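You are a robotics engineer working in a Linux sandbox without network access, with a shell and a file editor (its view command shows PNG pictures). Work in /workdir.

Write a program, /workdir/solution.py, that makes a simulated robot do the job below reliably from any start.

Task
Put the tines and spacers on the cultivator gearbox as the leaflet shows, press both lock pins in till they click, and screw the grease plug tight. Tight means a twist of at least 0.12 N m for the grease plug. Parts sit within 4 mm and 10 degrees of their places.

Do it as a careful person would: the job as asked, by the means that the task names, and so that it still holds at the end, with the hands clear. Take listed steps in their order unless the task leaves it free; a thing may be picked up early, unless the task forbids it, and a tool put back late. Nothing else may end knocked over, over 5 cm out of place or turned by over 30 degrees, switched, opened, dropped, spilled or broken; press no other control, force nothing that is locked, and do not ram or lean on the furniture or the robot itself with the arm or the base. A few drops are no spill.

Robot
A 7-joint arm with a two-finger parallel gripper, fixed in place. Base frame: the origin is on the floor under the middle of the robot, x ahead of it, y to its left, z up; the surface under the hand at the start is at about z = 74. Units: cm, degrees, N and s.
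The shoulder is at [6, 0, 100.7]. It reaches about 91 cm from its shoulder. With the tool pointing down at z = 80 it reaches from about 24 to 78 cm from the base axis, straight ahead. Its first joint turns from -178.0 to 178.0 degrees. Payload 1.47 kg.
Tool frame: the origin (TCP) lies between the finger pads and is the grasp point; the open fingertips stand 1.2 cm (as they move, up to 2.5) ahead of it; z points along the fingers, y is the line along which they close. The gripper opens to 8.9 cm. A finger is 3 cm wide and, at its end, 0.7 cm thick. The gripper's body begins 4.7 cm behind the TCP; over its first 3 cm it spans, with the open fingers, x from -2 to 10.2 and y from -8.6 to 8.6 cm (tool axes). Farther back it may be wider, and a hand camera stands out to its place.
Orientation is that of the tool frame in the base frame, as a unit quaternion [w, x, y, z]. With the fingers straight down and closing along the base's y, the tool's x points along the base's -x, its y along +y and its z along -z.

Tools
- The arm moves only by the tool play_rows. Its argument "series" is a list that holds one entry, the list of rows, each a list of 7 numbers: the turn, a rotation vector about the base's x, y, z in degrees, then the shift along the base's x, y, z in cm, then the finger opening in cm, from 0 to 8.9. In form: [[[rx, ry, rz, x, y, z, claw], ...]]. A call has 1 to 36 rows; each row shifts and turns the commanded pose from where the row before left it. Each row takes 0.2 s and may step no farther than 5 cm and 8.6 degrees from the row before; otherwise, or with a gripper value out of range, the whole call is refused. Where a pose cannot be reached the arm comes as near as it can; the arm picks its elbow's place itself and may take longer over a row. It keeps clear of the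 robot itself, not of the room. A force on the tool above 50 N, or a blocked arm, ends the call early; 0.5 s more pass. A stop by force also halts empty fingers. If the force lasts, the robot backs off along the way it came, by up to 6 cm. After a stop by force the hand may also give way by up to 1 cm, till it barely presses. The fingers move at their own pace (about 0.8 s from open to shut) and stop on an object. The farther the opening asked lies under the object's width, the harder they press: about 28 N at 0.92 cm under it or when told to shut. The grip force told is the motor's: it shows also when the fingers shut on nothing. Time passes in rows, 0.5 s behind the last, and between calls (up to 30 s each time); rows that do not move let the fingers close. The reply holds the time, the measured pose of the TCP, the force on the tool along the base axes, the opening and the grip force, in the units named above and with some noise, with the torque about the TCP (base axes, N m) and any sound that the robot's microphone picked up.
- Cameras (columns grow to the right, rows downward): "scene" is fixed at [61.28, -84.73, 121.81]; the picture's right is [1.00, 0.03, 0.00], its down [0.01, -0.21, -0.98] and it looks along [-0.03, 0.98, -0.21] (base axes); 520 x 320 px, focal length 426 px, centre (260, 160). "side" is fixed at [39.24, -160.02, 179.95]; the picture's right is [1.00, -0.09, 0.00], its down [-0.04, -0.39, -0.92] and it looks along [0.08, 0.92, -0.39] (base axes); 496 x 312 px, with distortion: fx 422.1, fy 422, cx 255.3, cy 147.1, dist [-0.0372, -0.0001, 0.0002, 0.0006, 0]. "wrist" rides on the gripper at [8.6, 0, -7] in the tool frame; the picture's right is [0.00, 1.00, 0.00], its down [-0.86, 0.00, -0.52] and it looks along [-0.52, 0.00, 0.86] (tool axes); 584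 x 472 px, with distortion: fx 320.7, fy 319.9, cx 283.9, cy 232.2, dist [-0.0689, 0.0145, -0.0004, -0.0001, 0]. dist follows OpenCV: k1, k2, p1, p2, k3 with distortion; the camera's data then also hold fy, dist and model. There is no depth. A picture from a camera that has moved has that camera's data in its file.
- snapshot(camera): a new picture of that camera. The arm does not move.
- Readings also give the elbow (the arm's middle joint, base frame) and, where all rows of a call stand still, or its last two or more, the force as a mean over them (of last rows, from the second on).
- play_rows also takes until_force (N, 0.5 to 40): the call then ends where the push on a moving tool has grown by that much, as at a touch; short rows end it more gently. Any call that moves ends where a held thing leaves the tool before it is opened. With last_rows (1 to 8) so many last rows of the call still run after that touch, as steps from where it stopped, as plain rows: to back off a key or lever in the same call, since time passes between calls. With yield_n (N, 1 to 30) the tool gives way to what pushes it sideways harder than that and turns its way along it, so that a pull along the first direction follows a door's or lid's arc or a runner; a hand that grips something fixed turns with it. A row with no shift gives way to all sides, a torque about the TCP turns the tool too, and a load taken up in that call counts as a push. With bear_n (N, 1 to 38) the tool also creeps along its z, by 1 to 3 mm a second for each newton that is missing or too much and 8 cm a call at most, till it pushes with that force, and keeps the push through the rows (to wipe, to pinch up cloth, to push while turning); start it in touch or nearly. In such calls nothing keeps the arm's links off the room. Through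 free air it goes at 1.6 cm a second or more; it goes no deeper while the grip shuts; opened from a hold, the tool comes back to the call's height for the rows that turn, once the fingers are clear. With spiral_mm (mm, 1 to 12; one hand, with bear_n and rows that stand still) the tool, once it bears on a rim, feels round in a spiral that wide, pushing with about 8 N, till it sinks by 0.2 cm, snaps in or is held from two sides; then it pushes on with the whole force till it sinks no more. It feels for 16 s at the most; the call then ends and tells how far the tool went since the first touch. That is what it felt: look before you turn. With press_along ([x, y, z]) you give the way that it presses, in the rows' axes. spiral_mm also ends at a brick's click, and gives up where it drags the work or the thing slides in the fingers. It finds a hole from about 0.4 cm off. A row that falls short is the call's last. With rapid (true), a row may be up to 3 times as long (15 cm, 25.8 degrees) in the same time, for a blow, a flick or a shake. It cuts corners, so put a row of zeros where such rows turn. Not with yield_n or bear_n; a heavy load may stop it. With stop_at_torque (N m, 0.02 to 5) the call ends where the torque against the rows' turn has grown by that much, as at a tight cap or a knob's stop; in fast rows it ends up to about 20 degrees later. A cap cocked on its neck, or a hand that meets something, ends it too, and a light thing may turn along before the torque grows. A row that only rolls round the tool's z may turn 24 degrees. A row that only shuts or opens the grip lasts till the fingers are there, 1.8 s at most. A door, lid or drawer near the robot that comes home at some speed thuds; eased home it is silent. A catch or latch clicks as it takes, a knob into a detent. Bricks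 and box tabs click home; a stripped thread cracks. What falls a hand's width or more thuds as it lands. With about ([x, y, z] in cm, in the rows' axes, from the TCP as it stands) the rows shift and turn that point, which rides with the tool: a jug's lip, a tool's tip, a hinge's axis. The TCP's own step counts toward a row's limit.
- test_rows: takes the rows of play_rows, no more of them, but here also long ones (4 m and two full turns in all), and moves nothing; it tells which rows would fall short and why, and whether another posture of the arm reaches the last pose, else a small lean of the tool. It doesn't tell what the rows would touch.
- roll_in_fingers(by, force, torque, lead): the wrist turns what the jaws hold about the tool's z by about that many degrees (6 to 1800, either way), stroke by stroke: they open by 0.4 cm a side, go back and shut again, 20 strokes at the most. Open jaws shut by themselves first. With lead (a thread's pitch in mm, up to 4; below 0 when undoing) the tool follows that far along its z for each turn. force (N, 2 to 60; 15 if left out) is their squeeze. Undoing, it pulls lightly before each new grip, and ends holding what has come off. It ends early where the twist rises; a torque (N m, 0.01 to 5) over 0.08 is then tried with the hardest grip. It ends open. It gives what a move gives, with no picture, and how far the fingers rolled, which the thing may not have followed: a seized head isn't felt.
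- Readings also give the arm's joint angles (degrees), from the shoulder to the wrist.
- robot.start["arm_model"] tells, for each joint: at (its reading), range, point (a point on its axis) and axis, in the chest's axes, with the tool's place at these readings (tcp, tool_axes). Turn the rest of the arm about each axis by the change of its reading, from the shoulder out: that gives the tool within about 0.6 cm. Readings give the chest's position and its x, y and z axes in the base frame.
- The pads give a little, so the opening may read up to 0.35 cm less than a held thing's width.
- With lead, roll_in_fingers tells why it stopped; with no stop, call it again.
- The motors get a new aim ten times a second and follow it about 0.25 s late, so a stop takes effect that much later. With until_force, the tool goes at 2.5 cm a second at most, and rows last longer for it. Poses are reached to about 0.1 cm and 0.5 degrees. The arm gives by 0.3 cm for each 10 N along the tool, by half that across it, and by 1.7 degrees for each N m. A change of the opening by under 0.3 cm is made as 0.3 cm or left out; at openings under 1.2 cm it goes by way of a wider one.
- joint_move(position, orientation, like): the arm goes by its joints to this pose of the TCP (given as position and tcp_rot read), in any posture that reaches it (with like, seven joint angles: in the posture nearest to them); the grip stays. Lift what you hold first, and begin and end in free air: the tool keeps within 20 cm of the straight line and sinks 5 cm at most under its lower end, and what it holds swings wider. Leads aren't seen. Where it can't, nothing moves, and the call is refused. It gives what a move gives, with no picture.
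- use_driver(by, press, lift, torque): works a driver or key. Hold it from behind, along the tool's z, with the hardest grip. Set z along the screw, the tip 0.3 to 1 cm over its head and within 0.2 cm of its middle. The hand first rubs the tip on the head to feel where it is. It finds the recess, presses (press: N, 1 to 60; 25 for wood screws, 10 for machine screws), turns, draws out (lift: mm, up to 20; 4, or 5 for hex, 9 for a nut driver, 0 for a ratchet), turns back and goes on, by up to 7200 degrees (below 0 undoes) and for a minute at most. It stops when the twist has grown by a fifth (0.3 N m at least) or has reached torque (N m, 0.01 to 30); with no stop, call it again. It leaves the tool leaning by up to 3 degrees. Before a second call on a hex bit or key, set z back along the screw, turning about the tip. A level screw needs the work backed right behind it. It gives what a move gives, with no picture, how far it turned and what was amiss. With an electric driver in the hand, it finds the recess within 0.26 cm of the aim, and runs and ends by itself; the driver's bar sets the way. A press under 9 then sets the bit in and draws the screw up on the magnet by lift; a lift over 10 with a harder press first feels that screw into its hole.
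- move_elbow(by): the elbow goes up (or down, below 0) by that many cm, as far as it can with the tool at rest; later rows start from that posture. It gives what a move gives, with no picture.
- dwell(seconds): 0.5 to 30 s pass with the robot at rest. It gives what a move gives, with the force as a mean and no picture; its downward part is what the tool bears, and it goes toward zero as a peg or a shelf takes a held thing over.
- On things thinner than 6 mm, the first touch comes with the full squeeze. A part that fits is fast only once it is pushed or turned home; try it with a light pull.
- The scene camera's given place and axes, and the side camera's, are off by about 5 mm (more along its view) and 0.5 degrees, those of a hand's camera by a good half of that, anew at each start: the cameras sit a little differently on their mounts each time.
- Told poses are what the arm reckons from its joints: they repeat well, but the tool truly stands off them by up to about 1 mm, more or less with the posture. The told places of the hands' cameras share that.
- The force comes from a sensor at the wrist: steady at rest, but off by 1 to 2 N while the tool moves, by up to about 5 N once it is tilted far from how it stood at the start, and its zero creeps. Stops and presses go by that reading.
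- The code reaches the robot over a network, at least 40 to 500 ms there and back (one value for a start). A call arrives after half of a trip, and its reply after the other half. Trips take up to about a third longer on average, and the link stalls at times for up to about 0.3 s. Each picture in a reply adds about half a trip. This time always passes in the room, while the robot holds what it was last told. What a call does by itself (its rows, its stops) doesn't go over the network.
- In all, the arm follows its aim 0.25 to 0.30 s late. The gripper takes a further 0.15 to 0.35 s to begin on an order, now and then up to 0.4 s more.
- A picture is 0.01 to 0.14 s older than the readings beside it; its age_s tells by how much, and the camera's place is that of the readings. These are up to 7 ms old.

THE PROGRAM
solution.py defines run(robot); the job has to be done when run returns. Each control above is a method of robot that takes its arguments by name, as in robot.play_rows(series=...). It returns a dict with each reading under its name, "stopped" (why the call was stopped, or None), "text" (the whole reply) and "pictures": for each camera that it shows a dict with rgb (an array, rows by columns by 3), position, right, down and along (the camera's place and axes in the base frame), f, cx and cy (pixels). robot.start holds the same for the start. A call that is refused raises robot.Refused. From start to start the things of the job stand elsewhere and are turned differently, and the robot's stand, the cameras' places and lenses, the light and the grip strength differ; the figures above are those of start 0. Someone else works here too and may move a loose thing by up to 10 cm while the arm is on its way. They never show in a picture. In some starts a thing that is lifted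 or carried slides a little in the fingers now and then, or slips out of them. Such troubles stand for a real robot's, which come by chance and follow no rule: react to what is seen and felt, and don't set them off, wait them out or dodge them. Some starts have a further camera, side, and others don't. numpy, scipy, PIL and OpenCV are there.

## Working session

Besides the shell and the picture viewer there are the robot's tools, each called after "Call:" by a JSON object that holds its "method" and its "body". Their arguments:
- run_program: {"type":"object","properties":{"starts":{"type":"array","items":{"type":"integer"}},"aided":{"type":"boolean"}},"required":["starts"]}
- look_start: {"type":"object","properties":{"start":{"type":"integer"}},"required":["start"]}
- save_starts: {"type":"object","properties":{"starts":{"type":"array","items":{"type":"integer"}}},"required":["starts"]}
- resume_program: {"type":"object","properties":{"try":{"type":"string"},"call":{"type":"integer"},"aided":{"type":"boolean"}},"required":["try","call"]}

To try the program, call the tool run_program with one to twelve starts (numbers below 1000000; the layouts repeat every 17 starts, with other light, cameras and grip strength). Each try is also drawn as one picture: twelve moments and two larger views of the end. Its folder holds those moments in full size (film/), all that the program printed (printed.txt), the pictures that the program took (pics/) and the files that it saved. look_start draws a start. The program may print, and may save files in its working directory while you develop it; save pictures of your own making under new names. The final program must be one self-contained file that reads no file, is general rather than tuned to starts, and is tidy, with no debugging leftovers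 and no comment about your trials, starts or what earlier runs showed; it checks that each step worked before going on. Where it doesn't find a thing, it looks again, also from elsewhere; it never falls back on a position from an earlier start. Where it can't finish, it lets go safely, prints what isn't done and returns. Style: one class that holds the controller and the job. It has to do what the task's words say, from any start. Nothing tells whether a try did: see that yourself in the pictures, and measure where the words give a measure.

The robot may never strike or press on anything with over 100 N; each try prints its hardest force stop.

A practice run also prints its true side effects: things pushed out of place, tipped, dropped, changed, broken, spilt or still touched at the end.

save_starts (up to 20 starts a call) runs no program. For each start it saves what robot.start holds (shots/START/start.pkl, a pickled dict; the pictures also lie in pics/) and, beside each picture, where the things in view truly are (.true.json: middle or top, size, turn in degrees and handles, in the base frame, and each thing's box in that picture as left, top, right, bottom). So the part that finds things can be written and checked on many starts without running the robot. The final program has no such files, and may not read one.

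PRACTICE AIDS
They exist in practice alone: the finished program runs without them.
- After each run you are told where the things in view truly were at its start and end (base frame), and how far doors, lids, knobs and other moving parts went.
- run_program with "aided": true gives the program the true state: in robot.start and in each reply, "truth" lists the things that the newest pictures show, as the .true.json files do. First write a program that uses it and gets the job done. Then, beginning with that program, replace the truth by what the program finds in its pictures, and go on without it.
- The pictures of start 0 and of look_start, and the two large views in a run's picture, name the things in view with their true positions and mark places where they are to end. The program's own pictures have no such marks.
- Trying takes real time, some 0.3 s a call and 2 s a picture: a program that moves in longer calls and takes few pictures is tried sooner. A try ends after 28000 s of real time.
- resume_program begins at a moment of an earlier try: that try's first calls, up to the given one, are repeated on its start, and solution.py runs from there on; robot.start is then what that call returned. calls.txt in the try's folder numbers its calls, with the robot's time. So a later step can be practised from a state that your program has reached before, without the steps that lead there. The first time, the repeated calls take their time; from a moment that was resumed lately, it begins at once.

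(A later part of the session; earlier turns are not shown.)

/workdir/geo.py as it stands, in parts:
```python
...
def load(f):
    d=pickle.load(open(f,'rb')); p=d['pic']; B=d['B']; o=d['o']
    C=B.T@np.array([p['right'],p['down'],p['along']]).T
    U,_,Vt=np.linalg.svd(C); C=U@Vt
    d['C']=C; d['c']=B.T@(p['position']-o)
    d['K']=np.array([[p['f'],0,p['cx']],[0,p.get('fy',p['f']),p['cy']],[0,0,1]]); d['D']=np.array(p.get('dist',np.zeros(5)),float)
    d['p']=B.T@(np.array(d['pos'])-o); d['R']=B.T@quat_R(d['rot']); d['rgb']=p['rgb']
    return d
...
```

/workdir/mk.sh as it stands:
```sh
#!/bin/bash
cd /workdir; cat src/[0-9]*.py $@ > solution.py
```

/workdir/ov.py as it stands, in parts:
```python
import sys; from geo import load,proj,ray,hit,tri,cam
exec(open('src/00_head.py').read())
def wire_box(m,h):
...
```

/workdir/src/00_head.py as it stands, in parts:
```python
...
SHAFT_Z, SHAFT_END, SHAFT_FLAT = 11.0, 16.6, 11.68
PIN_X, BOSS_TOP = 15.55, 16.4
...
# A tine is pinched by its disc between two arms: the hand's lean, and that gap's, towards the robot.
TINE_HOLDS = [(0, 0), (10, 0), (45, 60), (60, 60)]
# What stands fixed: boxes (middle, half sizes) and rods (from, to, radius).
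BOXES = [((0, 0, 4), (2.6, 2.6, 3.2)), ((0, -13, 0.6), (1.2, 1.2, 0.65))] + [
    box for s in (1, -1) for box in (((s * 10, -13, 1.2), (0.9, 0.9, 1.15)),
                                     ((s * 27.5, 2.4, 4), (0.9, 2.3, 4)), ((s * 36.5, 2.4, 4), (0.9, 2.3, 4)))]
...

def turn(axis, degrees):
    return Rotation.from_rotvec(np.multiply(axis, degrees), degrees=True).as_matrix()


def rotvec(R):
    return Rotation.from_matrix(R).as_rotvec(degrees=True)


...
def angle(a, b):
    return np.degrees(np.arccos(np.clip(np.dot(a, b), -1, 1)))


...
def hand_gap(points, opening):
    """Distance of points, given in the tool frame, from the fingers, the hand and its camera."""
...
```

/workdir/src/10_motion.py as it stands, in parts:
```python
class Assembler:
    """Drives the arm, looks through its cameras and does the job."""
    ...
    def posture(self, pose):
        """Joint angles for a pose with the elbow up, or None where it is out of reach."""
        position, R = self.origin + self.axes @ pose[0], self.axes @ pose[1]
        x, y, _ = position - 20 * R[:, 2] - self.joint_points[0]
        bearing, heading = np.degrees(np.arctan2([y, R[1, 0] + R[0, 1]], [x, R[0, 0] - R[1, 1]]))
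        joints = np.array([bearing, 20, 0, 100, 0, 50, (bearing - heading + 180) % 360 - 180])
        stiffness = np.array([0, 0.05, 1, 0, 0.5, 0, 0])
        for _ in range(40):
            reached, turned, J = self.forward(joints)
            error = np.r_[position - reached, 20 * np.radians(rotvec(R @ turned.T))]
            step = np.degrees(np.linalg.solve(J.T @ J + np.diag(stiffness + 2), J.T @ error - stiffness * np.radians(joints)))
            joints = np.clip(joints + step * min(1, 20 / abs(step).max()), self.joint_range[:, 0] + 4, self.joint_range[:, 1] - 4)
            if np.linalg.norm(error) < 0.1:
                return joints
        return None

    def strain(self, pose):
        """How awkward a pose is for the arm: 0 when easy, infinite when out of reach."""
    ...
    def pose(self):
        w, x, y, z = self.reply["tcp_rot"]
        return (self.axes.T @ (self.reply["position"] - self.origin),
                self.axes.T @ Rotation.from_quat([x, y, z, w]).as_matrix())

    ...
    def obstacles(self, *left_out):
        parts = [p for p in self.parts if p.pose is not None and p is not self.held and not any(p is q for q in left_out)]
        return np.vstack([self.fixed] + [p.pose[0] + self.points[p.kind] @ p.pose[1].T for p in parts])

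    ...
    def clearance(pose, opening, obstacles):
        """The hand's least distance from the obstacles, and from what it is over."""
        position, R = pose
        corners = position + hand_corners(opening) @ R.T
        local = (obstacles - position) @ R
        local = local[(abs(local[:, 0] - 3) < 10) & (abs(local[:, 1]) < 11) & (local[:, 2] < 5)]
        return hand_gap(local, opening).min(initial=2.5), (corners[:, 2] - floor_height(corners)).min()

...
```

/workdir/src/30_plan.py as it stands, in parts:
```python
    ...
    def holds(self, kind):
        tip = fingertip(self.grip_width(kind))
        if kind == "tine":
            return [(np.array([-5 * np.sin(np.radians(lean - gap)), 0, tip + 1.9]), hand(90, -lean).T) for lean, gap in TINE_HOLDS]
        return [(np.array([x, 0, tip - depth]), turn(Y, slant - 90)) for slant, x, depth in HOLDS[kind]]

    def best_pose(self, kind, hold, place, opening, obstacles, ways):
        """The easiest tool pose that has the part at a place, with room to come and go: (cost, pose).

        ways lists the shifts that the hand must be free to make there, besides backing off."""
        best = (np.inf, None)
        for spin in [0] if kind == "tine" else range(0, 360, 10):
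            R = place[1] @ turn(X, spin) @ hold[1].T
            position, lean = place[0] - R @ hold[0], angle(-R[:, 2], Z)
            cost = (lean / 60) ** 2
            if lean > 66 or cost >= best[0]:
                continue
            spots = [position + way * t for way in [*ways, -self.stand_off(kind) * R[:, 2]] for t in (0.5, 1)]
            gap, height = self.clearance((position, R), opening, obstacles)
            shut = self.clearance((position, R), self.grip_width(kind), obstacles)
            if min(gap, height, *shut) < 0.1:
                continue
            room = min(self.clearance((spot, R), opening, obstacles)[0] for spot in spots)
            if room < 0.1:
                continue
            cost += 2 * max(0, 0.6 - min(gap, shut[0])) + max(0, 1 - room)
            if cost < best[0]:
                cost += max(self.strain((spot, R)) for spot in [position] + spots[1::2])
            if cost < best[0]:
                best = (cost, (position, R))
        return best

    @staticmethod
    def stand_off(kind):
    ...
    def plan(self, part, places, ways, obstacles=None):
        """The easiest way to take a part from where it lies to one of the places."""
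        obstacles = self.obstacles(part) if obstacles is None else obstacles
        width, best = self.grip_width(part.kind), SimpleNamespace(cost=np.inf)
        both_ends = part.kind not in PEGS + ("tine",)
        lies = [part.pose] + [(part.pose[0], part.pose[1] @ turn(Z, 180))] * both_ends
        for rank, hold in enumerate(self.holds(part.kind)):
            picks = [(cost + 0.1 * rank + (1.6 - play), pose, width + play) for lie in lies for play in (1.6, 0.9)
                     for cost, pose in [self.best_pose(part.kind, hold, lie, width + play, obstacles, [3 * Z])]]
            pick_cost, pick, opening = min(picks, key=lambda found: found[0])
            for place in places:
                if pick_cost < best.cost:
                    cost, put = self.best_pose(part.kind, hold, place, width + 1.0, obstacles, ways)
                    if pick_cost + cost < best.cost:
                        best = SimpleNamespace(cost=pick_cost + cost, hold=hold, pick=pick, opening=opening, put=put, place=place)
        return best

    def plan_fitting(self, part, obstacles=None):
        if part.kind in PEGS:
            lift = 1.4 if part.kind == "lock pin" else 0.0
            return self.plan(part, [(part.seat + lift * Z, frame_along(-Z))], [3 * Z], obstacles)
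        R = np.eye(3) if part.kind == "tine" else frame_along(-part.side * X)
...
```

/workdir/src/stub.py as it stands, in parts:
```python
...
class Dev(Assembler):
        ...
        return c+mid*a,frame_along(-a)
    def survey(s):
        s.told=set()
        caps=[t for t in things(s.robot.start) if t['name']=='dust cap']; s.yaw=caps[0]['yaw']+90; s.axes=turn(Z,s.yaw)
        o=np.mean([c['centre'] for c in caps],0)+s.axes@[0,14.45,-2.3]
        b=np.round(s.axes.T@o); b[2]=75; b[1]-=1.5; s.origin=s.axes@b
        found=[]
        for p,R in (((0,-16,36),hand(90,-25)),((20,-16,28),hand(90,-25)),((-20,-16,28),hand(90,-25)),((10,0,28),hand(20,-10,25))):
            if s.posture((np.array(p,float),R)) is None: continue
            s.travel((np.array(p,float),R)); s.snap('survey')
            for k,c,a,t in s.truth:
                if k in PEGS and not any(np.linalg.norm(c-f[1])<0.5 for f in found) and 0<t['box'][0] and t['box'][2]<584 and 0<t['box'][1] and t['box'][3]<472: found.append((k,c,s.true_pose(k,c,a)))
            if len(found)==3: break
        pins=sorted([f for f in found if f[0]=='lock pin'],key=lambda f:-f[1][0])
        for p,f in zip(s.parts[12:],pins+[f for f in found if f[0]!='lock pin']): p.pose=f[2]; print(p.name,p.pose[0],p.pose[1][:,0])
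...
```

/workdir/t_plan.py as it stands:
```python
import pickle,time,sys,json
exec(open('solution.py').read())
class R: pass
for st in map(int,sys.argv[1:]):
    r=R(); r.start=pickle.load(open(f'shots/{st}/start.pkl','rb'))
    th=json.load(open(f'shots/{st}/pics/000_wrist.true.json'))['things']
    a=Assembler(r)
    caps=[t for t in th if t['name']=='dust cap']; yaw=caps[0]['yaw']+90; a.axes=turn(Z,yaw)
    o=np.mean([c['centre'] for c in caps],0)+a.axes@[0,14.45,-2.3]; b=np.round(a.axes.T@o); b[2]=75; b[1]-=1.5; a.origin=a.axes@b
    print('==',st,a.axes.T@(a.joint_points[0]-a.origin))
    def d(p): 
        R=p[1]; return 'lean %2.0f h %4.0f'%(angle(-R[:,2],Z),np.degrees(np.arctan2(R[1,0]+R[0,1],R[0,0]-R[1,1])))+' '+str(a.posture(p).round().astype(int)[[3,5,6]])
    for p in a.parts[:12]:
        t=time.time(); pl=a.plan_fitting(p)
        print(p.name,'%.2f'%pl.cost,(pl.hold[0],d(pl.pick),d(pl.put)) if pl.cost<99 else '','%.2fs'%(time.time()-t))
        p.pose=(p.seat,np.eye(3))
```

View /workdir/v/a.png

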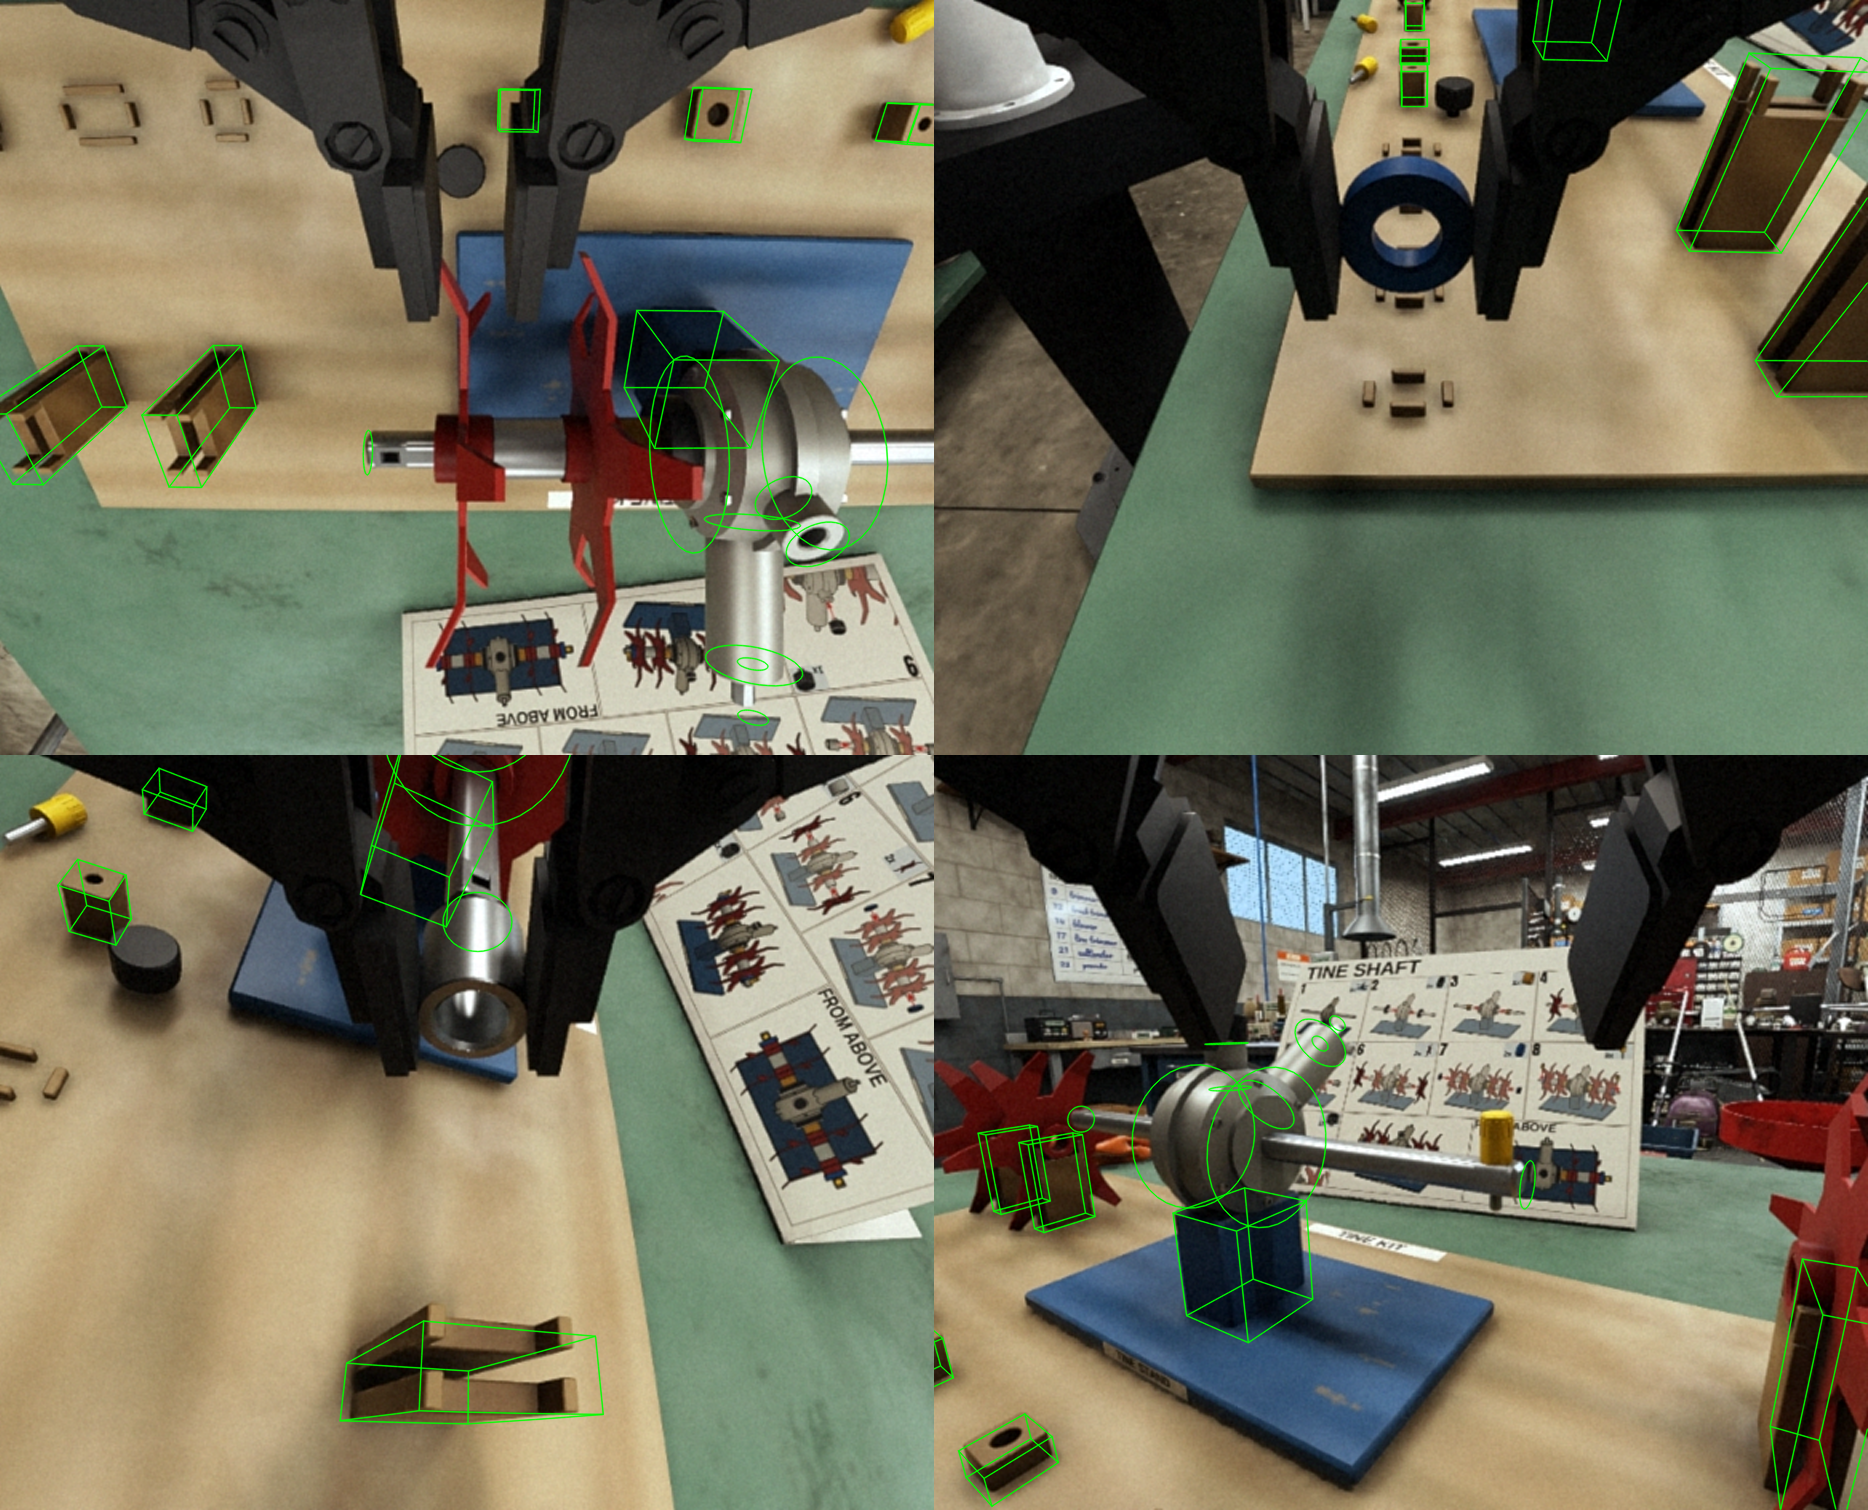

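```bash
cd /workdir/src; python - <<'EOF'
s=open('00_head.py').read()
a=s.index('BOXES = '); b=s.index('\n\n\ndef turn')
s=s[:a]+'''BOXES = [((0, 0, 4), (2.2, 2.4, 3.2)), ((0, -13, 0.6), (1.1, 1.1, 0.65))]
BOXES += [((x, -13, 1.2), (0.85, 0.85, 1.15)) for x in (10, -10)]
BOXES += [((x, 2.4, 3.8), (1.05, 1.85, 3.8)) for x in (27.5, -27.5, 36.5, -36.5)]
RODS = [((-2.4, 0, SHAFT_Z), (2.4, 0, SHAFT_Z), 4.2), ((-3, 0, SHAFT_Z), (3, 0, SHAFT_Z), 1.8),
        ((-SHAFT_END, 0, SHAFT_Z), (SHAFT_END, 0, SHAFT_Z), 0.9), ((0, 0, 14), (0, 0, BOSS_TOP), 1.1),
        ((0, 2.5, 12.7), (0, 7.6, 16.1), 1.75), ((0, 7.6, 16.1), (0, 9.3, 17.3), 0.6)]'''+s[b:]
s=s.replace("TINE_HOLDS = [(0, 0), (10, 0), (45, 60), (60, 60)]","TINE_HOLDS = [(0, 0), (10, 0), (45, 60), (52, 60), (60, 60)]")
open('00_head.py','w').write(s)
s=open('30_plan.py').read()
a=s.index('        for rank, hold in enumerate'); b=s.index('        return best\n\n    def plan_fitting')
s=s[:a]+'''        for rank, hold in enumerate(self.holds(part.kind)):
            puts = {}
            for lie, play in ((lie, play) for lie in lies for play in (1.6, 0.9)):
                pick_cost, pick = self.best_pose(part.kind, hold, lie, width + play, obstacles, [3 * Z])
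                pick_cost += 0.1 * rank + 1.6 - play
                for n, place in enumerate(places):
                    if pick_cost >= best.cost:
                        break
                    if n not in puts:
                        puts[n] = self.best_pose(part.kind, hold, place, width + 1.0, obstacles, ways)
                    cost, put = puts[n]
                    cost += pick_cost + (np.linalg.norm(rotvec(put[1] @ pick[1].T)) / 240 if put else 0)
                    if cost < best.cost:
                        best = SimpleNamespace(cost=cost, hold=hold, pick=pick, opening=width + play, put=put, place=place)
'''+s[b:]
s=s.replace("0, tip + 1.9]), hand","0, tip + 2.0]), hand")
open('30_plan.py','w').write(s)
EOF
cd ..; ./mk.sh src/stub.py; python t_plan.py 0 9 15 | cut -c1-150
```

```text
== 0 [ 14.24 -63.26  25.7 ]
right dust cap 0.45 (array([-1.05,  0.  ,  1.43]), 'lean  0 h   -0 [120  38  84]', 'lean  0 h    0 [78 63 99]') 0.14s
left dust cap 0.50 (array([-1.05,  0.  ,  1.43]), 'lean  0 h  180 [ 94  48 -56]', 'lean 10 h  180 [ 87  49 -71]') 0.14s
right short spacer 2.00 (array([-0.9 ,  0.  ,  1.69]), 'lean  0 h   -0 [118  37  77]', 'lean  0 h    0 [79 64 98]') 0.16s
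left short spacer 1.66 (array([-0.9 ,  0.  ,  1.69]), 'lean 10 h  180 [ 94  39 -44]', 'lean 10 h  180 [ 86  50 -69]') 0.20s
right tine 0.00 (array([-0.  ,  0.  ,  4.46]), 'lean  0 h   90 [ 66  68 -11]', 'lean  0 h   90 [77 67  7]') 0.08s
left tine inf  0.19s
right long spacer 0.52 (array([-1.1 ,  0.  ,  1.69]), 'lean  0 h   -0 [113  39  70]', 'lean  0 h    0 [80 63 93]') 0.13s
left long spacer 0.86 (array([-1.1 ,  0.  ,  1.69]), 'lean  0 h  180 [ 63  61 -47]', 'lean 10 h  180 [ 79  52 -65]') 0.15s
right tine 0.16 (array([-0.87,  0.  ,  4.46]), 'lean 10 h   90 [ 74  54 -21]', 'lean 10 h   90 [93 49  2]') 0.11s
left tine inf  0.19s
right end collar 0.63 (array([-1.1 ,  0.  ,  1.65]), 'lean 10 h   -0 [101  50  55]', 'lean 10 h    0 [80 64 82]') 0.13s
left end collar 1.47 (array([-1.1 ,  0.  ,  1.65]), 'lean 10 h   -0 [ 64  53 130]', 'lean 22 h  178 [ 79  50 -47]') 0.23s
== 9 [  4.25 -48.26  25.71]
right dust cap 0.52 (array([-1.05,  0.  ,  1.43]), 'lean 10 h   -0 [138  42  72]', 'lean  0 h    0 [122  49  90]') 0.14s
left dust cap 0.52 (array([-1.05,  0.  ,  1.43]), 'lean 10 h -180 [129  44 -64]', 'lean  0 h  180 [120  49 -80]') 0.11s
right short spacer 2.13 (array([-0.9 ,  0.  ,  1.69]), 'lean  0 h   -0 [141  29  59]', 'lean  0 h    0 [122  49  88]') 0.12s
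left short spacer 2.00 (array([-0.9 ,  0.  ,  1.69]), 'lean  0 h  180 [131  33 -50]', 'lean  0 h  180 [120  50 -78]') 0.10s
right tine 0.00 (array([-0.  ,  0.  ,  4.46]), 'lean  0 h   90 [104  54 -25]', 'lean  0 h   90 [120  54  -3]') 0.14s
left tine 0.00 (array([-0.  ,  0.  ,  4.46]), 'lean  0 h   90 [93 58 32]', 'lean  0 h   90 [117  54  13]') 0.11s
right long spacer 0.52 (array([-1.1 ,  0.  ,  1.69]), 'lean  0 h   -0 [133  32  51]', 'lean  0 h    0 [121  49  82]') 0.10s
left long spacer 0.52 (array([-1.1 ,  0.  ,  1.69]), 'lean  0 h  180 [120  37 -44]', 'lean  0 h  180 [117  51 -73]') 0.08s
right tine 0.00 (array([-0.  ,  0.  ,  4.46]), 'lean  0 h   90 [ 92  58 -32]', 'lean  0 h   90 [118  54 -10]') 0.11s
left tine 0.00 (array([-0.  ,  0.  ,  4.46]), 'lean  0 h   90 [75 65 39]', 'lean  0 h   90 [114  55  19]') 0.05s
right end collar 0.63 (array([-1.1 ,  0.  ,  1.65]), 'lean 10 h   -0 [115  47  37]', 'lean 10 h    0 [116  54  67]') 0.09s
left end collar 0.63 (array([-1.1 ,  0.  ,  1.65]), 'lean 10 h  180 [ 97  55 -33]', 'lean 10 h  180 [108  58 -59]') 0.08s
== 15 [-10.   -61.51  25.7 ]
right dust cap 0.45 (array([-1.05,  0.  ,  1.43]), 'lean  0 h   -0 [104  44  59]', 'lean  0 h    0 [81 62 77]') 0.09s
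left dust cap 0.45 (array([-1.05,  0.  ,  1.43]), 'lean  0 h  180 [123  37 -79]', 'lean  0 h  180 [ 86  60 -95]') 0.08s
right short spacer 1.67 (array([-0.9 ,  0.  ,  1.69]), 'lean 10 h   -0 [105  33  46]', 'lean  0 h    0 [80 63 76]') 0.10s
left short spacer 2.00 (array([-0.9 ,  0.  ,  1.69]), 'lean  0 h  180 [120  37 -72]', 'lean  0 h  180 [ 86  61 -94]') 0.11s
right tine 0.79 (array([-0.87,  0.  ,  4.46]), 'lean 10 h   90 [ 45  67 -33]', 'lean 10 h   90 [ 91  51 -18]') 0.14s
left tine 0.00 (array([-0.  ,  0.  ,  4.46]), 'lean  0 h   90 [69 67 15]', 'lean  0 h   90 [84 64 -3]') 0.09s
right long spacer 0.52 (array([-1.1 ,  0.  ,  1.69]), 'lean  0 h   -0 [81 53 49]', 'lean  0 h    0 [74 65 71]') 0.08s
left long spacer 0.52 (array([-1.1 ,  0.  ,  1.69]), 'lean  0 h  180 [113  39 -65]', 'lean  0 h  180 [ 87  61 -89]') 0.08s
right tine inf  0.17s
left tine 0.16 (array([-0.87,  0.  ,  4.46]), 'lean 10 h   90 [74 54 26]', 'lean 10 h   90 [98 48  3]') 0.10s
right end collar 1.47 (array([-1.1 ,  0.  ,  1.65]), 'lean 10 h  180 [  81   45 -127]', 'lean 14 h    1 [78 59 57]') 0.17s
left end collar 0.63 (array([-1.1 ,  0.  ,  1.65]), 'lean 10 h  180 [ 98  52 -51]', 'lean 10 h  180 [ 84  63 -77]') 0.08s
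```

```bash
cd /workdir; cat > t2.py <<'EOF'
import sys; sys.argv=['x']; exec(open('t_plan.py').read())
r=R(); r.start=pickle.load(open(f'shots/0/start.pkl','rb')); a=Assembler(r); a.axes=turn(Z,-45); a.origin=a.axes@[-10,67.5,75]
print(a.axes.T@(a.joint_points[0]-a.origin))
p=a.parts[5]; ob=a.obstacles(p)
for h in a.holds('tine'):
    R_=h[1].T
    for c in (p.pose[0],p.seat):
        pos=c-R_@h[0]; loc=(ob-pos)@R_; g=hand_gap(loc,1.9); print(angle(-R_[:,2],Z).round(),g.min().round(2),ob[g.argmin()],a.clearance((pos,R_),1.9,ob),a.strain((pos,R_)),a.posture((pos,R_)))
EOF
python t2.py
```

```text
[ 14.24 -63.26  25.7 ]
0.0 2.0 [-28.55   0.55   7.6 ] (np.float64(1.9988509568490285), np.float64(9.598850956849027)) inf None
0.0 1.06 [-9.66 -0.13 11.89] (np.float64(1.0580116591571036), np.float64(11.948850956849025)) 0.0 [63.53 44.02 -0.   63.62 -0.   72.35 18.56]
10.0 1.68 [-28.55   0.55   7.6 ] (np.float64(1.6768422158158174), np.float64(9.459539713305016)) inf None
10.0 1.05 [-9.66 -0.13 11.89] (np.float64(1.0493040687050859), np.float64(11.809539713305014)) 0.0 [65.28 34.96 -1.1  81.13 -3.3  54.52 21.15]
45.0 0.68 [-28.55   0.55   7.6 ] (np.float64(0.6760587507132412), np.float64(7.052322045868921)) 0.7073928509698316 [101.89  47.34 -26.21  87.17 -37.08  17.85  76.84]
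45.0 1.05 [-9.66 -0.59 11.68] (np.float64(1.0511440537007104), np.float64(9.402322045868921)) 1.9586850901228499 [111.23  30.65 -48.27 124.7  -11.66  -7.17  42.72]
52.0 0.52 [-28.55   0.55   7.6 ] (np.float64(0.5218141364428757), np.float64(7.119466824026782)) 0.9735173531242103 [109.23  50.54 -36.49  88.86 -46.25  12.53  91.29]
52.0 1.07 [-9.66 -0.59 11.68] (np.float64(1.0656600783013035), np.float64(9.469466824026782)) 2.4662386706844814 [118.7   38.36 -55.97 127.5   -7.64 -17.32  45.95]
60.0 0.37 [-28.55   0.55   7.6 ] (np.float64(0.37170395984781646), np.float64(7.325387372747857)) 1.4602682057202672 [123.59  62.25 -56.67  92.56 -34.28   2.79  94.91]
60.0 1.07 [-9.66 -0.86 11.25] (np.float64(1.0742205453587181), np.float64(9.675387372747856)) 2.973920271377139 [125.36  50.35 -63.98 129.42  -6.92 -27.48  56.4 ]
```

```bash
cd /workdir/src; python - <<'EOF'
s=open('00_head.py').read()
s=s.replace("TINE_HOLDS = [(0, 0), (10, 0), (45, 60), (52, 60), (60, 60)]","TINE_HOLDS = [(0, 0), (10, 0), (19, 0), (41, 60), (50, 60)]")
open('00_head.py','w').write(s)
s=open('30_plan.py').read()
s=s.replace("0, tip + 2.0]), hand","0, tip + 1.85]), hand")
open('30_plan.py','w').write(s)
s=open('10_motion.py').read()
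s=s.replace('''        stiffness = np.array([0, 0.05, 1, 0, 0.5, 0, 0])
        for _ in range(40):
''','''        for n in range(40):
            stiffness = np.array([0, 0.05, 1, 0, 0.3, 0, 0]) * min(1, 0.7 ** (n - 12))
''')
open('10_motion.py','w').write(s)
EOF
cd ..; ./mk.sh src/stub.py; python t_plan.py 0 1 2 3 4 5 6 8 15 | grep -E "==|tine" | cut -c1-150
```

```text
== 0 [ 14.24 -63.26  25.7 ]
right tine 0.38 (array([-0.  ,  0.  ,  4.31]), 'lean  0 h   90 [ 66  68 -11]', 'lean  0 h   90 [77 67  7]') 0.07s
left tine 1.79 (array([-1.63,  0.  ,  4.31]), 'lean 19 h   90 [37 63 38]', 'lean 19 h   90 [93 40 26]') 0.13s
right tine 0.53 (array([-0.87,  0.  ,  4.31]), 'lean 10 h   90 [ 74  54 -21]', 'lean 10 h   90 [93 49  2]') 0.07s
left tine 2.76 (array([1.63, 0.  , 4.31]), 'lean 41 h   90 [60 36 69]', 'lean 41 h   90 [113   9  73]') 0.16s
== 1 [  9.23 -63.26  25.72]
right tine 0.53 (array([-0.87,  0.  ,  4.31]), 'lean 10 h   90 [ 79  52 -18]', 'lean 10 h   90 [93 49  2]') 0.05s
left tine 0.77 (array([-1.63,  0.  ,  4.31]), 'lean 19 h   90 [59 52 37]', 'lean 19 h   90 [98 37 20]') 0.10s
right tine 0.53 (array([-0.87,  0.  ,  4.31]), 'lean 10 h   90 [ 66  58 -25]', 'lean 10 h   90 [93 49 -3]') 0.06s
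left tine 3.11 (array([1.63, 0.  , 4.31]), 'lean 41 h   90 [76 28 71]', 'lean 41 h   90 [117   6  77]') 0.15s
== 2 [  9.25 -58.23  25.71]
right tine 0.38 (array([-0.  ,  0.  ,  4.31]), 'lean  0 h   90 [ 81  62 -17]', 'lean  0 h   90 [95 60  2]') 0.06s
left tine 0.53 (array([-0.87,  0.  ,  4.31]), 'lean 10 h   90 [65 59 35]', 'lean 10 h   90 [101  47  18]') 0.06s
right tine 0.38 (array([-0.  ,  0.  ,  4.31]), 'lean  0 h   90 [ 68  67 -24]', 'lean  0 h   90 [95 61 -3]') 0.05s
left tine 1.07 (array([-1.63,  0.  ,  4.31]), 'lean 19 h   90 [51 58 45]', 'lean 19 h   90 [106  36  29]') 0.11s
== 3 [ -0.74 -53.26  25.69]
right tine 0.38 (array([-0.  ,  0.  ,  4.31]), 'lean  0 h   90 [ 84  61 -27]', 'lean  0 h   90 [107  57  -8]') 0.05s
left tine 0.38 (array([-0.  ,  0.  ,  4.31]), 'lean  0 h   90 [86 60 26]', 'lean  0 h   90 [107  57   7]') 0.05s
right tine 0.38 (array([-0.  ,  0.  ,  4.31]), 'lean  0 h   90 [ 66  68 -34]', 'lean  0 h   90 [104  57 -14]') 0.04s
left tine 0.38 (array([-0.  ,  0.  ,  4.31]), 'lean  0 h   90 [70 66 33]', 'lean  0 h   90 [105  57  12]') 0.04s
== 4 [ -0.77 -58.27  25.7 ]
right tine 0.38 (array([-0.  ,  0.  ,  4.31]), 'lean  0 h   90 [ 66  68 -25]', 'lean  0 h   90 [93 61 -8]') 0.05s
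left tine 0.38 (array([-0.  ,  0.  ,  4.31]), 'lean  0 h   90 [69 67 24]', 'lean  0 h   90 [94 61  6]') 0.05s
right tine 0.53 (array([-0.87,  0.  ,  4.31]), 'lean 10 h   90 [ 63  59 -35]', 'lean 10 h   90 [103  46 -15]') 0.07s
left tine 0.53 (array([-0.87,  0.  ,  4.31]), 'lean 10 h   90 [67 58 34]', 'lean 10 h   90 [104  46  13]') 0.06s
== 5 [ -5.74 -63.26  25.68]
right tine 0.77 (array([-1.63,  0.  ,  4.31]), 'lean 19 h   90 [ 68  48 -34]', 'lean 19 h   90 [100  36 -16]') 0.08s
left tine 0.53 (array([-0.87,  0.  ,  4.31]), 'lean 10 h   90 [74 54 21]', 'lean 10 h   90 [93 49  1]') 0.05s
right tine 3.61 (array([1.63, 0.  , 4.31]), 'lean 41 h   90 [ 84  23 -71]', 'lean 41 h   90 [120   1 -72]') 0.13s
left tine 0.56 (array([-0.87,  0.  ,  4.31]), 'lean 10 h   90 [58 61 28]', 'lean 10 h   90 [92 50  7]') 0.08s
== 6 [ -5.74 -58.27  25.71]
right tine 0.53 (array([-0.87,  0.  ,  4.31]), 'lean 10 h   90 [ 73  55 -33]', 'lean 10 h   90 [103  46 -15]') 0.05s
left tine 0.38 (array([-0.  ,  0.  ,  4.31]), 'lean  0 h   90 [77 64 20]', 'lean  0 h   90 [95 61  1]') 0.06s
right tine 0.77 (array([-1.63,  0.  ,  4.31]), 'lean 19 h   90 [ 64  52 -44]', 'lean 19 h   90 [109  34 -25]') 0.08s
left tine 0.53 (array([-0.87,  0.  ,  4.31]), 'lean 10 h   90 [78 53 31]', 'lean 10 h   90 [106  45   8]') 0.05s
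== 8 [ 14.25 -53.28  25.69]
right tine 0.38 (array([-0.  ,  0.  ,  4.31]), 'lean  0 h   90 [100  55 -13]', 'lean  0 h   90 [107  57   8]') 0.06s
left tine 0.53 (array([-0.87,  0.  ,  4.31]), 'lean 10 h   90 [70 57 41]', 'lean 10 h   90 [108  45  26]') 0.05s
right tine 0.38 (array([-0.  ,  0.  ,  4.31]), 'lean  0 h   90 [ 92  58 -22]', 'lean  0 h   90 [108  56   2]') 0.05s
left tine 1.03 (array([-1.63,  0.  ,  4.31]), 'lean 19 h   90 [52 59 51]', 'lean 19 h   90 [111  36  39]') 0.11s
== 15 [-10.   -61.51  25.7 ]
right tine 0.77 (array([-1.63,  0.  ,  4.31]), 'lean 19 h   90 [ 65  50 -38]', 'lean 19 h   90 [102  36 -22]') 0.08s
left tine 0.38 (array([-0.  ,  0.  ,  4.31]), 'lean  0 h   90 [69 67 15]', 'lean  0 h   90 [84 64 -3]') 0.06s
right tine 2.97 (array([1.63, 0.  , 4.31]), 'lean 41 h   90 [ 78  28 -74]', 'lean 41 h   90 [119   9 -84]') 0.15s
left tine 0.53 (array([-0.87,  0.  ,  4.31]), 'lean 10 h   90 [74 54 26]', 'lean 10 h   90 [98 48  3]') 0.05s
```

Call:
{"method": "run_program", "body": {"starts": [9,0], "aided": true}}

```text
start 9: the program crashed; ended at 6 s after 4 calls; force stops 0; side effects: none; picture: runs/012_start9/film.png
truly, at the start (base frame, cm): dust cap middle [14.9, 41.1, 77.3], turned -135.0 degrees; short spacer middle [10.7, 45.3, 76.3], turned -135.0 degrees; star tine middle [19.4, 58.3, 82.7], turned 45.0 degrees; long spacer middle [5.9, 50.0, 76.3], turned -135.0 degrees; star tine middle [13.0, 64.7, 82.7], turned 45.0 degrees; end collar middle [1.2, 54.7, 76.7], turned -135.0 degrees; dust cap middle [41.1, 14.9, 77.3], turned -135.0 degrees; short spacer middle [45.3, 10.7, 76.3], turned -135.0 degrees; star tine middle [58.3, 19.4, 82.7], turned 45.0 degrees; long spacer middle [50.0, 5.9, 76.3], turned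 -135.0 degrees; star tine middle [64.7, 13.0, 82.7], turned 45.0 degrees; end collar middle [54.7, 1.2, 76.7], turned -135.0 degrees; lock pin middle [29.1, 21.2, 75.6], turned 27.0 degrees; grease plug middle [38.9, 20.9, 76.1], turned 22.0 degrees; cultivator gearbox middle [38.2, 38.2, 83.6], turned -45.0 degrees
truly, at the end (base frame, cm): dust cap middle [14.9, 41.1, 77.3], turned -135.0 degrees; short spacer middle [10.7, 45.3, 76.3], turned -135.0 degrees; star tine middle [19.4, 58.3, 82.7], turned 45.0 degrees; long spacer middle [5.9, 50.0, 76.3], turned -135.0 degrees; star tine middle [13.0, 64.7, 82.7], turned 45.0 degrees; end collar middle [1.2, 54.7, 76.7], turned -135.0 degrees; dust cap middle [41.1, 14.9, 77.3], turned -135.0 degrees; short spacer middle [45.3, 10.7, 76.3], turned -135.0 degrees; star tine middle [58.3, 19.4, 82.7], turned 45.0 degrees; long spacer middle [50.0, 5.9, 76.3], turned -135.0 degrees; star tine middle [64.7, 13.0, 82.7], turned 45.0 degrees; end collar middle [54.7, 1.2, 76.7], turned -135.0 degrees; lock pin middle [17.2, 31.5, 75.6], turned 79.0 degrees; lock pin middle [29.1, 21.2, 75.6], turned 27.0 degrees; grease plug middle [38.9, 20.9, 76.1], turned 22.0 degrees; cultivator gearbox middle [38.2, 38.2, 83.6], turned -45.0 degrees
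Traceback (most recent call last):
  File "solution.py", line 686, in run
    try: d.run(); print('DONE')
         ~~~~~^^
  File "solution.py", line 595, in run
    self.survey()
    ~~~~~~~~~~~^^
  File "solution.py", line 663, in survey
    if k in PEGS and not any(np.linalg.norm(c-f[1])<0.5 for f in found) and 0<t['box'][0] and t['box'][2]<584 and 0<t['box'][1] and t['box'][3]<472: found.append((k,c,s.true_pose(k,c,a)))
                                                                              ~^^^^^^^
KeyError: 'box'

start 0: the program crashed; ended at 6 s after 4 calls; force stops 0; side effects: none; picture: runs/012_start0/film.png
truly, at the start (base frame, cm): dust cap middle [18.4, 58.7, 77.3], turned -135.0 degrees; short spacer middle [14.2, 63.0, 76.3], turned -135.0 degrees; star tine middle [22.9, 76.0, 82.7], turned 45.0 degrees; long spacer middle [9.4, 67.7, 76.3], turned -135.0 degrees; star tine middle [16.5, 82.3, 82.7], turned 45.0 degrees; end collar middle [4.8, 72.4, 76.7], turned -135.0 degrees; dust cap middle [44.6, 32.6, 77.3], turned -135.0 degrees; short spacer middle [48.8, 28.3, 76.3], turned -135.0 degrees; star tine middle [61.8, 37.1, 82.7], turned 45.0 degrees; long spacer middle [53.6, 23.6, 76.3], turned -135.0 degrees; star tine middle [68.2, 30.7, 82.7], turned 45.0 degrees; end collar middle [58.2, 18.9, 76.7], turned -135.0 degrees; lock pin middle [23.1, 46.9, 75.6], turned 3.0 degrees; lock pin middle [36.0, 42.8, 75.6], turned 105.0 degrees; grease plug middle [26.9, 43.6, 76.1], turned -127.0 degrees; cultivator gearbox middle [41.7, 55.9, 83.6], turned -45.0 degrees
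truly, at the end (base frame, cm): dust cap middle [18.4, 58.7, 77.3], turned -135.0 degrees; short spacer middle [14.2, 63.0, 76.3], turned -135.0 degrees; star tine middle [22.9, 76.0, 82.7], turned 45.0 degrees; long spacer middle [9.4, 67.7, 76.3], turned -135.0 degrees; star tine middle [16.5, 82.3, 82.7], turned 45.0 degrees; end collar middle [4.8, 72.4, 76.7], turned -135.0 degrees; dust cap middle [44.6, 32.6, 77.3], turned -135.0 degrees; short spacer middle [48.8, 28.3, 76.3], turned -135.0 degrees; star tine middle [61.8, 37.1, 82.7], turned 45.0 degrees; long spacer middle [53.6, 23.6, 76.3], turned -135.0 degrees; star tine middle [68.2, 30.7, 82.7], turned 45.0 degrees; end collar middle [58.2, 18.9, 76.7], turned -135.0 degrees; lock pin middle [23.1, 46.9, 75.6], turned 3.0 degrees; lock pin middle [36.0, 42.8, 75.6], turned 105.0 degrees; grease plug middle [26.9, 43.6, 76.1], turned -127.0 degrees; cultivator gearbox middle [41.7, 55.9, 83.6], turned -45.0 degrees
Traceback (most recent call last):
  File "solution.py", line 686, in run
    try: d.run(); print('DONE')
         ~~~~~^^
  File "solution.py", line 595, in run
    self.survey()
    ~~~~~~~~~~~^^
  File "solution.py", line 663, in survey
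    if k in PEGS and not any(np.linalg.norm(c-f[1])<0.5 for f in found) and 0<t['box'][0] and t['box'][2]<584 and 0<t['box'][1] and t['box'][3]<472: found.append((k,c,s.true_pose(k,c,a)))
                                                                              ~^^^^^^^
KeyError: 'box'
```

```bash
cd /workdir; for d in $(ls -d runs/* | tail -2); do echo $d; cut -c1-170 $d/printed.txt; done
```

```text
runs/012_start0
Traceback (most recent call last):
  File "solution.py", line 686, in run
    try: d.run(); print('DONE')
         ~~~~~^^
  File "solution.py", line 595, in run
    self.survey()
    ~~~~~~~~~~~^^
  File "solution.py", line 663, in survey
    if k in PEGS and not any(np.linalg.norm(c-f[1])<0.5 for f in found) and 0<t['box'][0] and t['box'][2]<584 and 0<t['box'][1] and t['box'][3]<472: found.append((k,c,s.t
                                                                              ~^^^^^^^
KeyError: 'box'
runs/012_start9
Traceback (most recent call last):
  File "solution.py", line 686, in run
    try: d.run(); print('DONE')
         ~~~~~^^
  File "solution.py", line 595, in run
    self.survey()
    ~~~~~~~~~~~^^
  File "solution.py", line 663, in survey
    if k in PEGS and not any(np.linalg.norm(c-f[1])<0.5 for f in found) and 0<t['box'][0] and t['box'][2]<584 and 0<t['box'][1] and t['box'][3]<472: found.append((k,c,s.t
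                                                                              ~^^^^^^^
KeyError: 'box'
```

```bash
cd /workdir; python - <<'EOF'
s=open('src/stub.py').read()
s=s.replace(" and 0<t['box'][0] and t['box'][2]<584 and 0<t['box'][1] and t['box'][3]<472:"," and s.inview(c):")
s=s.replace("    def survey(s):","""    def inview(s,P):
        q=(s.origin+s.axes@P-s.pic['position'])@np.array([s.pic['right'],s.pic['down'],s.pic['along']]).T
        return abs(q[0]/q[2])<0.85 and abs(q[1]/q[2])<0.68
    def survey(s):""")
open('src/stub.py','w').write(s)
EOF
./mk.sh src/stub.py
```

```text
(no output)
```

Call:
{"method": "run_program", "body": {"starts": [0], "aided": true}}

```text
start 0: the program ran to its end; ended at 219 s after 151 calls; force stops 0; side effects: cu inner l is still touched; picture: runs/013_start0/film.png
truly, at the start (base frame, cm): dust cap middle [18.4, 58.7, 77.3], turned -135.0 degrees; short spacer middle [14.2, 63.0, 76.3], turned -135.0 degrees; star tine middle [22.9, 76.0, 82.7], turned 45.0 degrees; long spacer middle [9.4, 67.7, 76.3], turned -135.0 degrees; star tine middle [16.5, 82.3, 82.7], turned 45.0 degrees; end collar middle [4.8, 72.4, 76.7], turned -135.0 degrees; dust cap middle [44.6, 32.6, 77.3], turned -135.0 degrees; short spacer middle [48.8, 28.3, 76.3], turned -135.0 degrees; star tine middle [61.8, 37.1, 82.7], turned 45.0 degrees; long spacer middle [53.6, 23.6, 76.3], turned -135.0 degrees; star tine middle [68.2, 30.7, 82.7], turned 45.0 degrees; end collar middle [58.2, 18.9, 76.7], turned -135.0 degrees; lock pin middle [23.1, 46.9, 75.6], turned 3.0 degrees; lock pin middle [36.0, 42.8, 75.6], turned 105.0 degrees; grease plug middle [26.9, 43.6, 76.1], turned -127.0 degrees; cultivator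 gearbox middle [41.7, 55.9, 83.6], turned -45.0 degrees
truly, at the end (base frame, cm): dust cap middle [38.1, 57.4, 85.9], turned 45.0 degrees; short spacer middle [37.1, 58.4, 85.9], turned -135.0 degrees; star tine middle [25.2, 71.1, 86.5], turned 128.0 degrees; long spacer middle [9.4, 67.7, 76.3], turned -135.0 degrees; star tine middle [16.5, 82.3, 82.7], turned 45.0 degrees; end collar middle [4.8, 72.4, 76.7], turned -135.0 degrees; dust cap middle [43.2, 52.3, 85.9], turned -135.0 degrees; short spacer middle [44.2, 51.3, 85.9], turned -135.0 degrees; star tine middle [45.6, 49.9, 85.9], turned -143.0 degrees; long spacer middle [53.6, 23.6, 76.3], turned -135.0 degrees; star tine middle [68.2, 30.7, 82.7], turned 45.0 degrees; end collar middle [58.2, 18.9, 76.7], turned -135.0 degrees; lock pin middle [26.9, 48.8, 75.7], turned 105.0 degrees; lock pin middle [34.7, 41.1, 75.7], turned -75.0 degrees; grease plug middle [26.9, 43.6, 76.1], turned -127.0 degrees; cultivator gearbox middle [41.7, 55.9, 83.6], turned -45.0 degrees
 dust cap home c [ 3.57  0.   10.99] lean 0 h -0 F [ 5.  -0.5 -0.3] w 4.57 j [55 38 -2 78  1 64 98] 
 107.8 left dust cap picked cost 0.5 c [-18.5  -12.96   5.33] lean 0 h 180 F [ 0.1  0.  -0.6] w 4.57 j [ 77  35   2  93  -2  51 -55] 
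 115.6 left dust cap on c [-15.09  -0.    11.06] lean 10 h 180 F [ 0.   0.  -0.5] w 4.57 j [ 72  45   0  70  -6  57 -60] 
 121.0 left dust cap home c [-3.59  0.   11.12] lean 10 h -180 F [-4.7  0.8 -0.3] w 4.57 j [ 64  35  -1  87  -3  49 -71] 
   !! left left dust cap : left dust cap  at [-3.65  0.03 10.9 ] off [-0.06  0.02 -0.22] ang 0 90.0 90
 137.9 right short spacer picked cost 2.0 c [ 24.55 -12.99   4.26] lean 0 h -0 F [ 0.  -0.3 -0.7] w 2.66 j [ 32  21   0 118   0  42  78] 
 144.6 right short spacer on c [15.27  0.01 11.01] lean 0 h 0 F [ 0.3  0.1 -1. ] w 2.66 j [41 37  3 80 -2 63 89] 
 149.6 right short spacer home c [ 5.01  0.03 10.99] lean 0 h -0 F [ 6.4 -1.1 -0.2] w 2.66 j [50 38  4 78 -3 64 99] 
 166.7 left short spacer picked cost 1.7 c [-24.45 -13.03   4.35] lean 10 h -180 F [ 0.4  0.2 -1.2] w 2.66 j [ 85  37   0  93 -10  42 -43] 
 172.9 left short spacer on c [-15.21   0.03  11.03] lean 10 h -180 F [ 0.2 -0.2 -0.7] w 2.66 j [ 72  44   0  70  -5  57 -60] 
 177.9 left short spacer home c [-4.95  0.03 11.14] lean 10 h -180 F [-3.4  0.7 -0.7] w 2.66 j [ 64  35   0  86  -4  50 -69] 
   !! left left short spacer : left short spacer  at [-5.06  0.03 10.9 ] off [-0.11  0.   -0.24] ang 0 -90.0 90
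 191.5 right tine picked cost 0.4 c [27.57  2.37 14.02] lean 0 h 90 F [ 0.4 -0.6 -4.5] w 0.29 j [ 43  46 -18  57  13  79 -17] 
   !! lifted right tine : right tine HELD at [27.54  2.5  14.2 ] off [-0.03  0.13  0.18] ang 4 94.0 90
 198.0 right tine on c [15.68 -0.01 10.99] lean 0 h 90 F [ 0.4  0.1 -3.6] w 0.29 j [ 56  36 -18  79  12  67  -8] 
 202.4 right tine home c [ 6.99  0.01 11.04] lean 0 h 90 F [ 5.   0.4 -3.3] w 0.29 j [ 63  37 -16  77  10  67   1] 
 217.2 left tine picked cost 1.8 c [-27.44   2.25  12.18] lean 19 h 90 F [ 0.  -0.1 -3.5] w 0.29 j [ 83  69 -11  24   0  72  36] 
 218.9  TROUBLE the fingers read 1.55 cm, they do not hold it c [-19.56  -0.05  15.97] lean 20 h 91 F [-7.1  0.9 -1.7] w 1.55 j [ 83  40 -12  77  -1  46  31] 
time_s: 218.9
position: [26.79, 68.6, 90.97]
tcp_rot: [-0.078, 0.908, 0.383, 0.153]
wrist_force: [-4.4, 5.7, -1.7]
wrist_torque: [0.45, 0.35, 0.24]
width: 1.55
grasp_force: 28.5
joint angles: [83.3, 4
   !! trouble : left tine  at [-22.46   0.59  11.5 ] off [ 5.04 -1.81  3.85] ang 85 173.0 134
```

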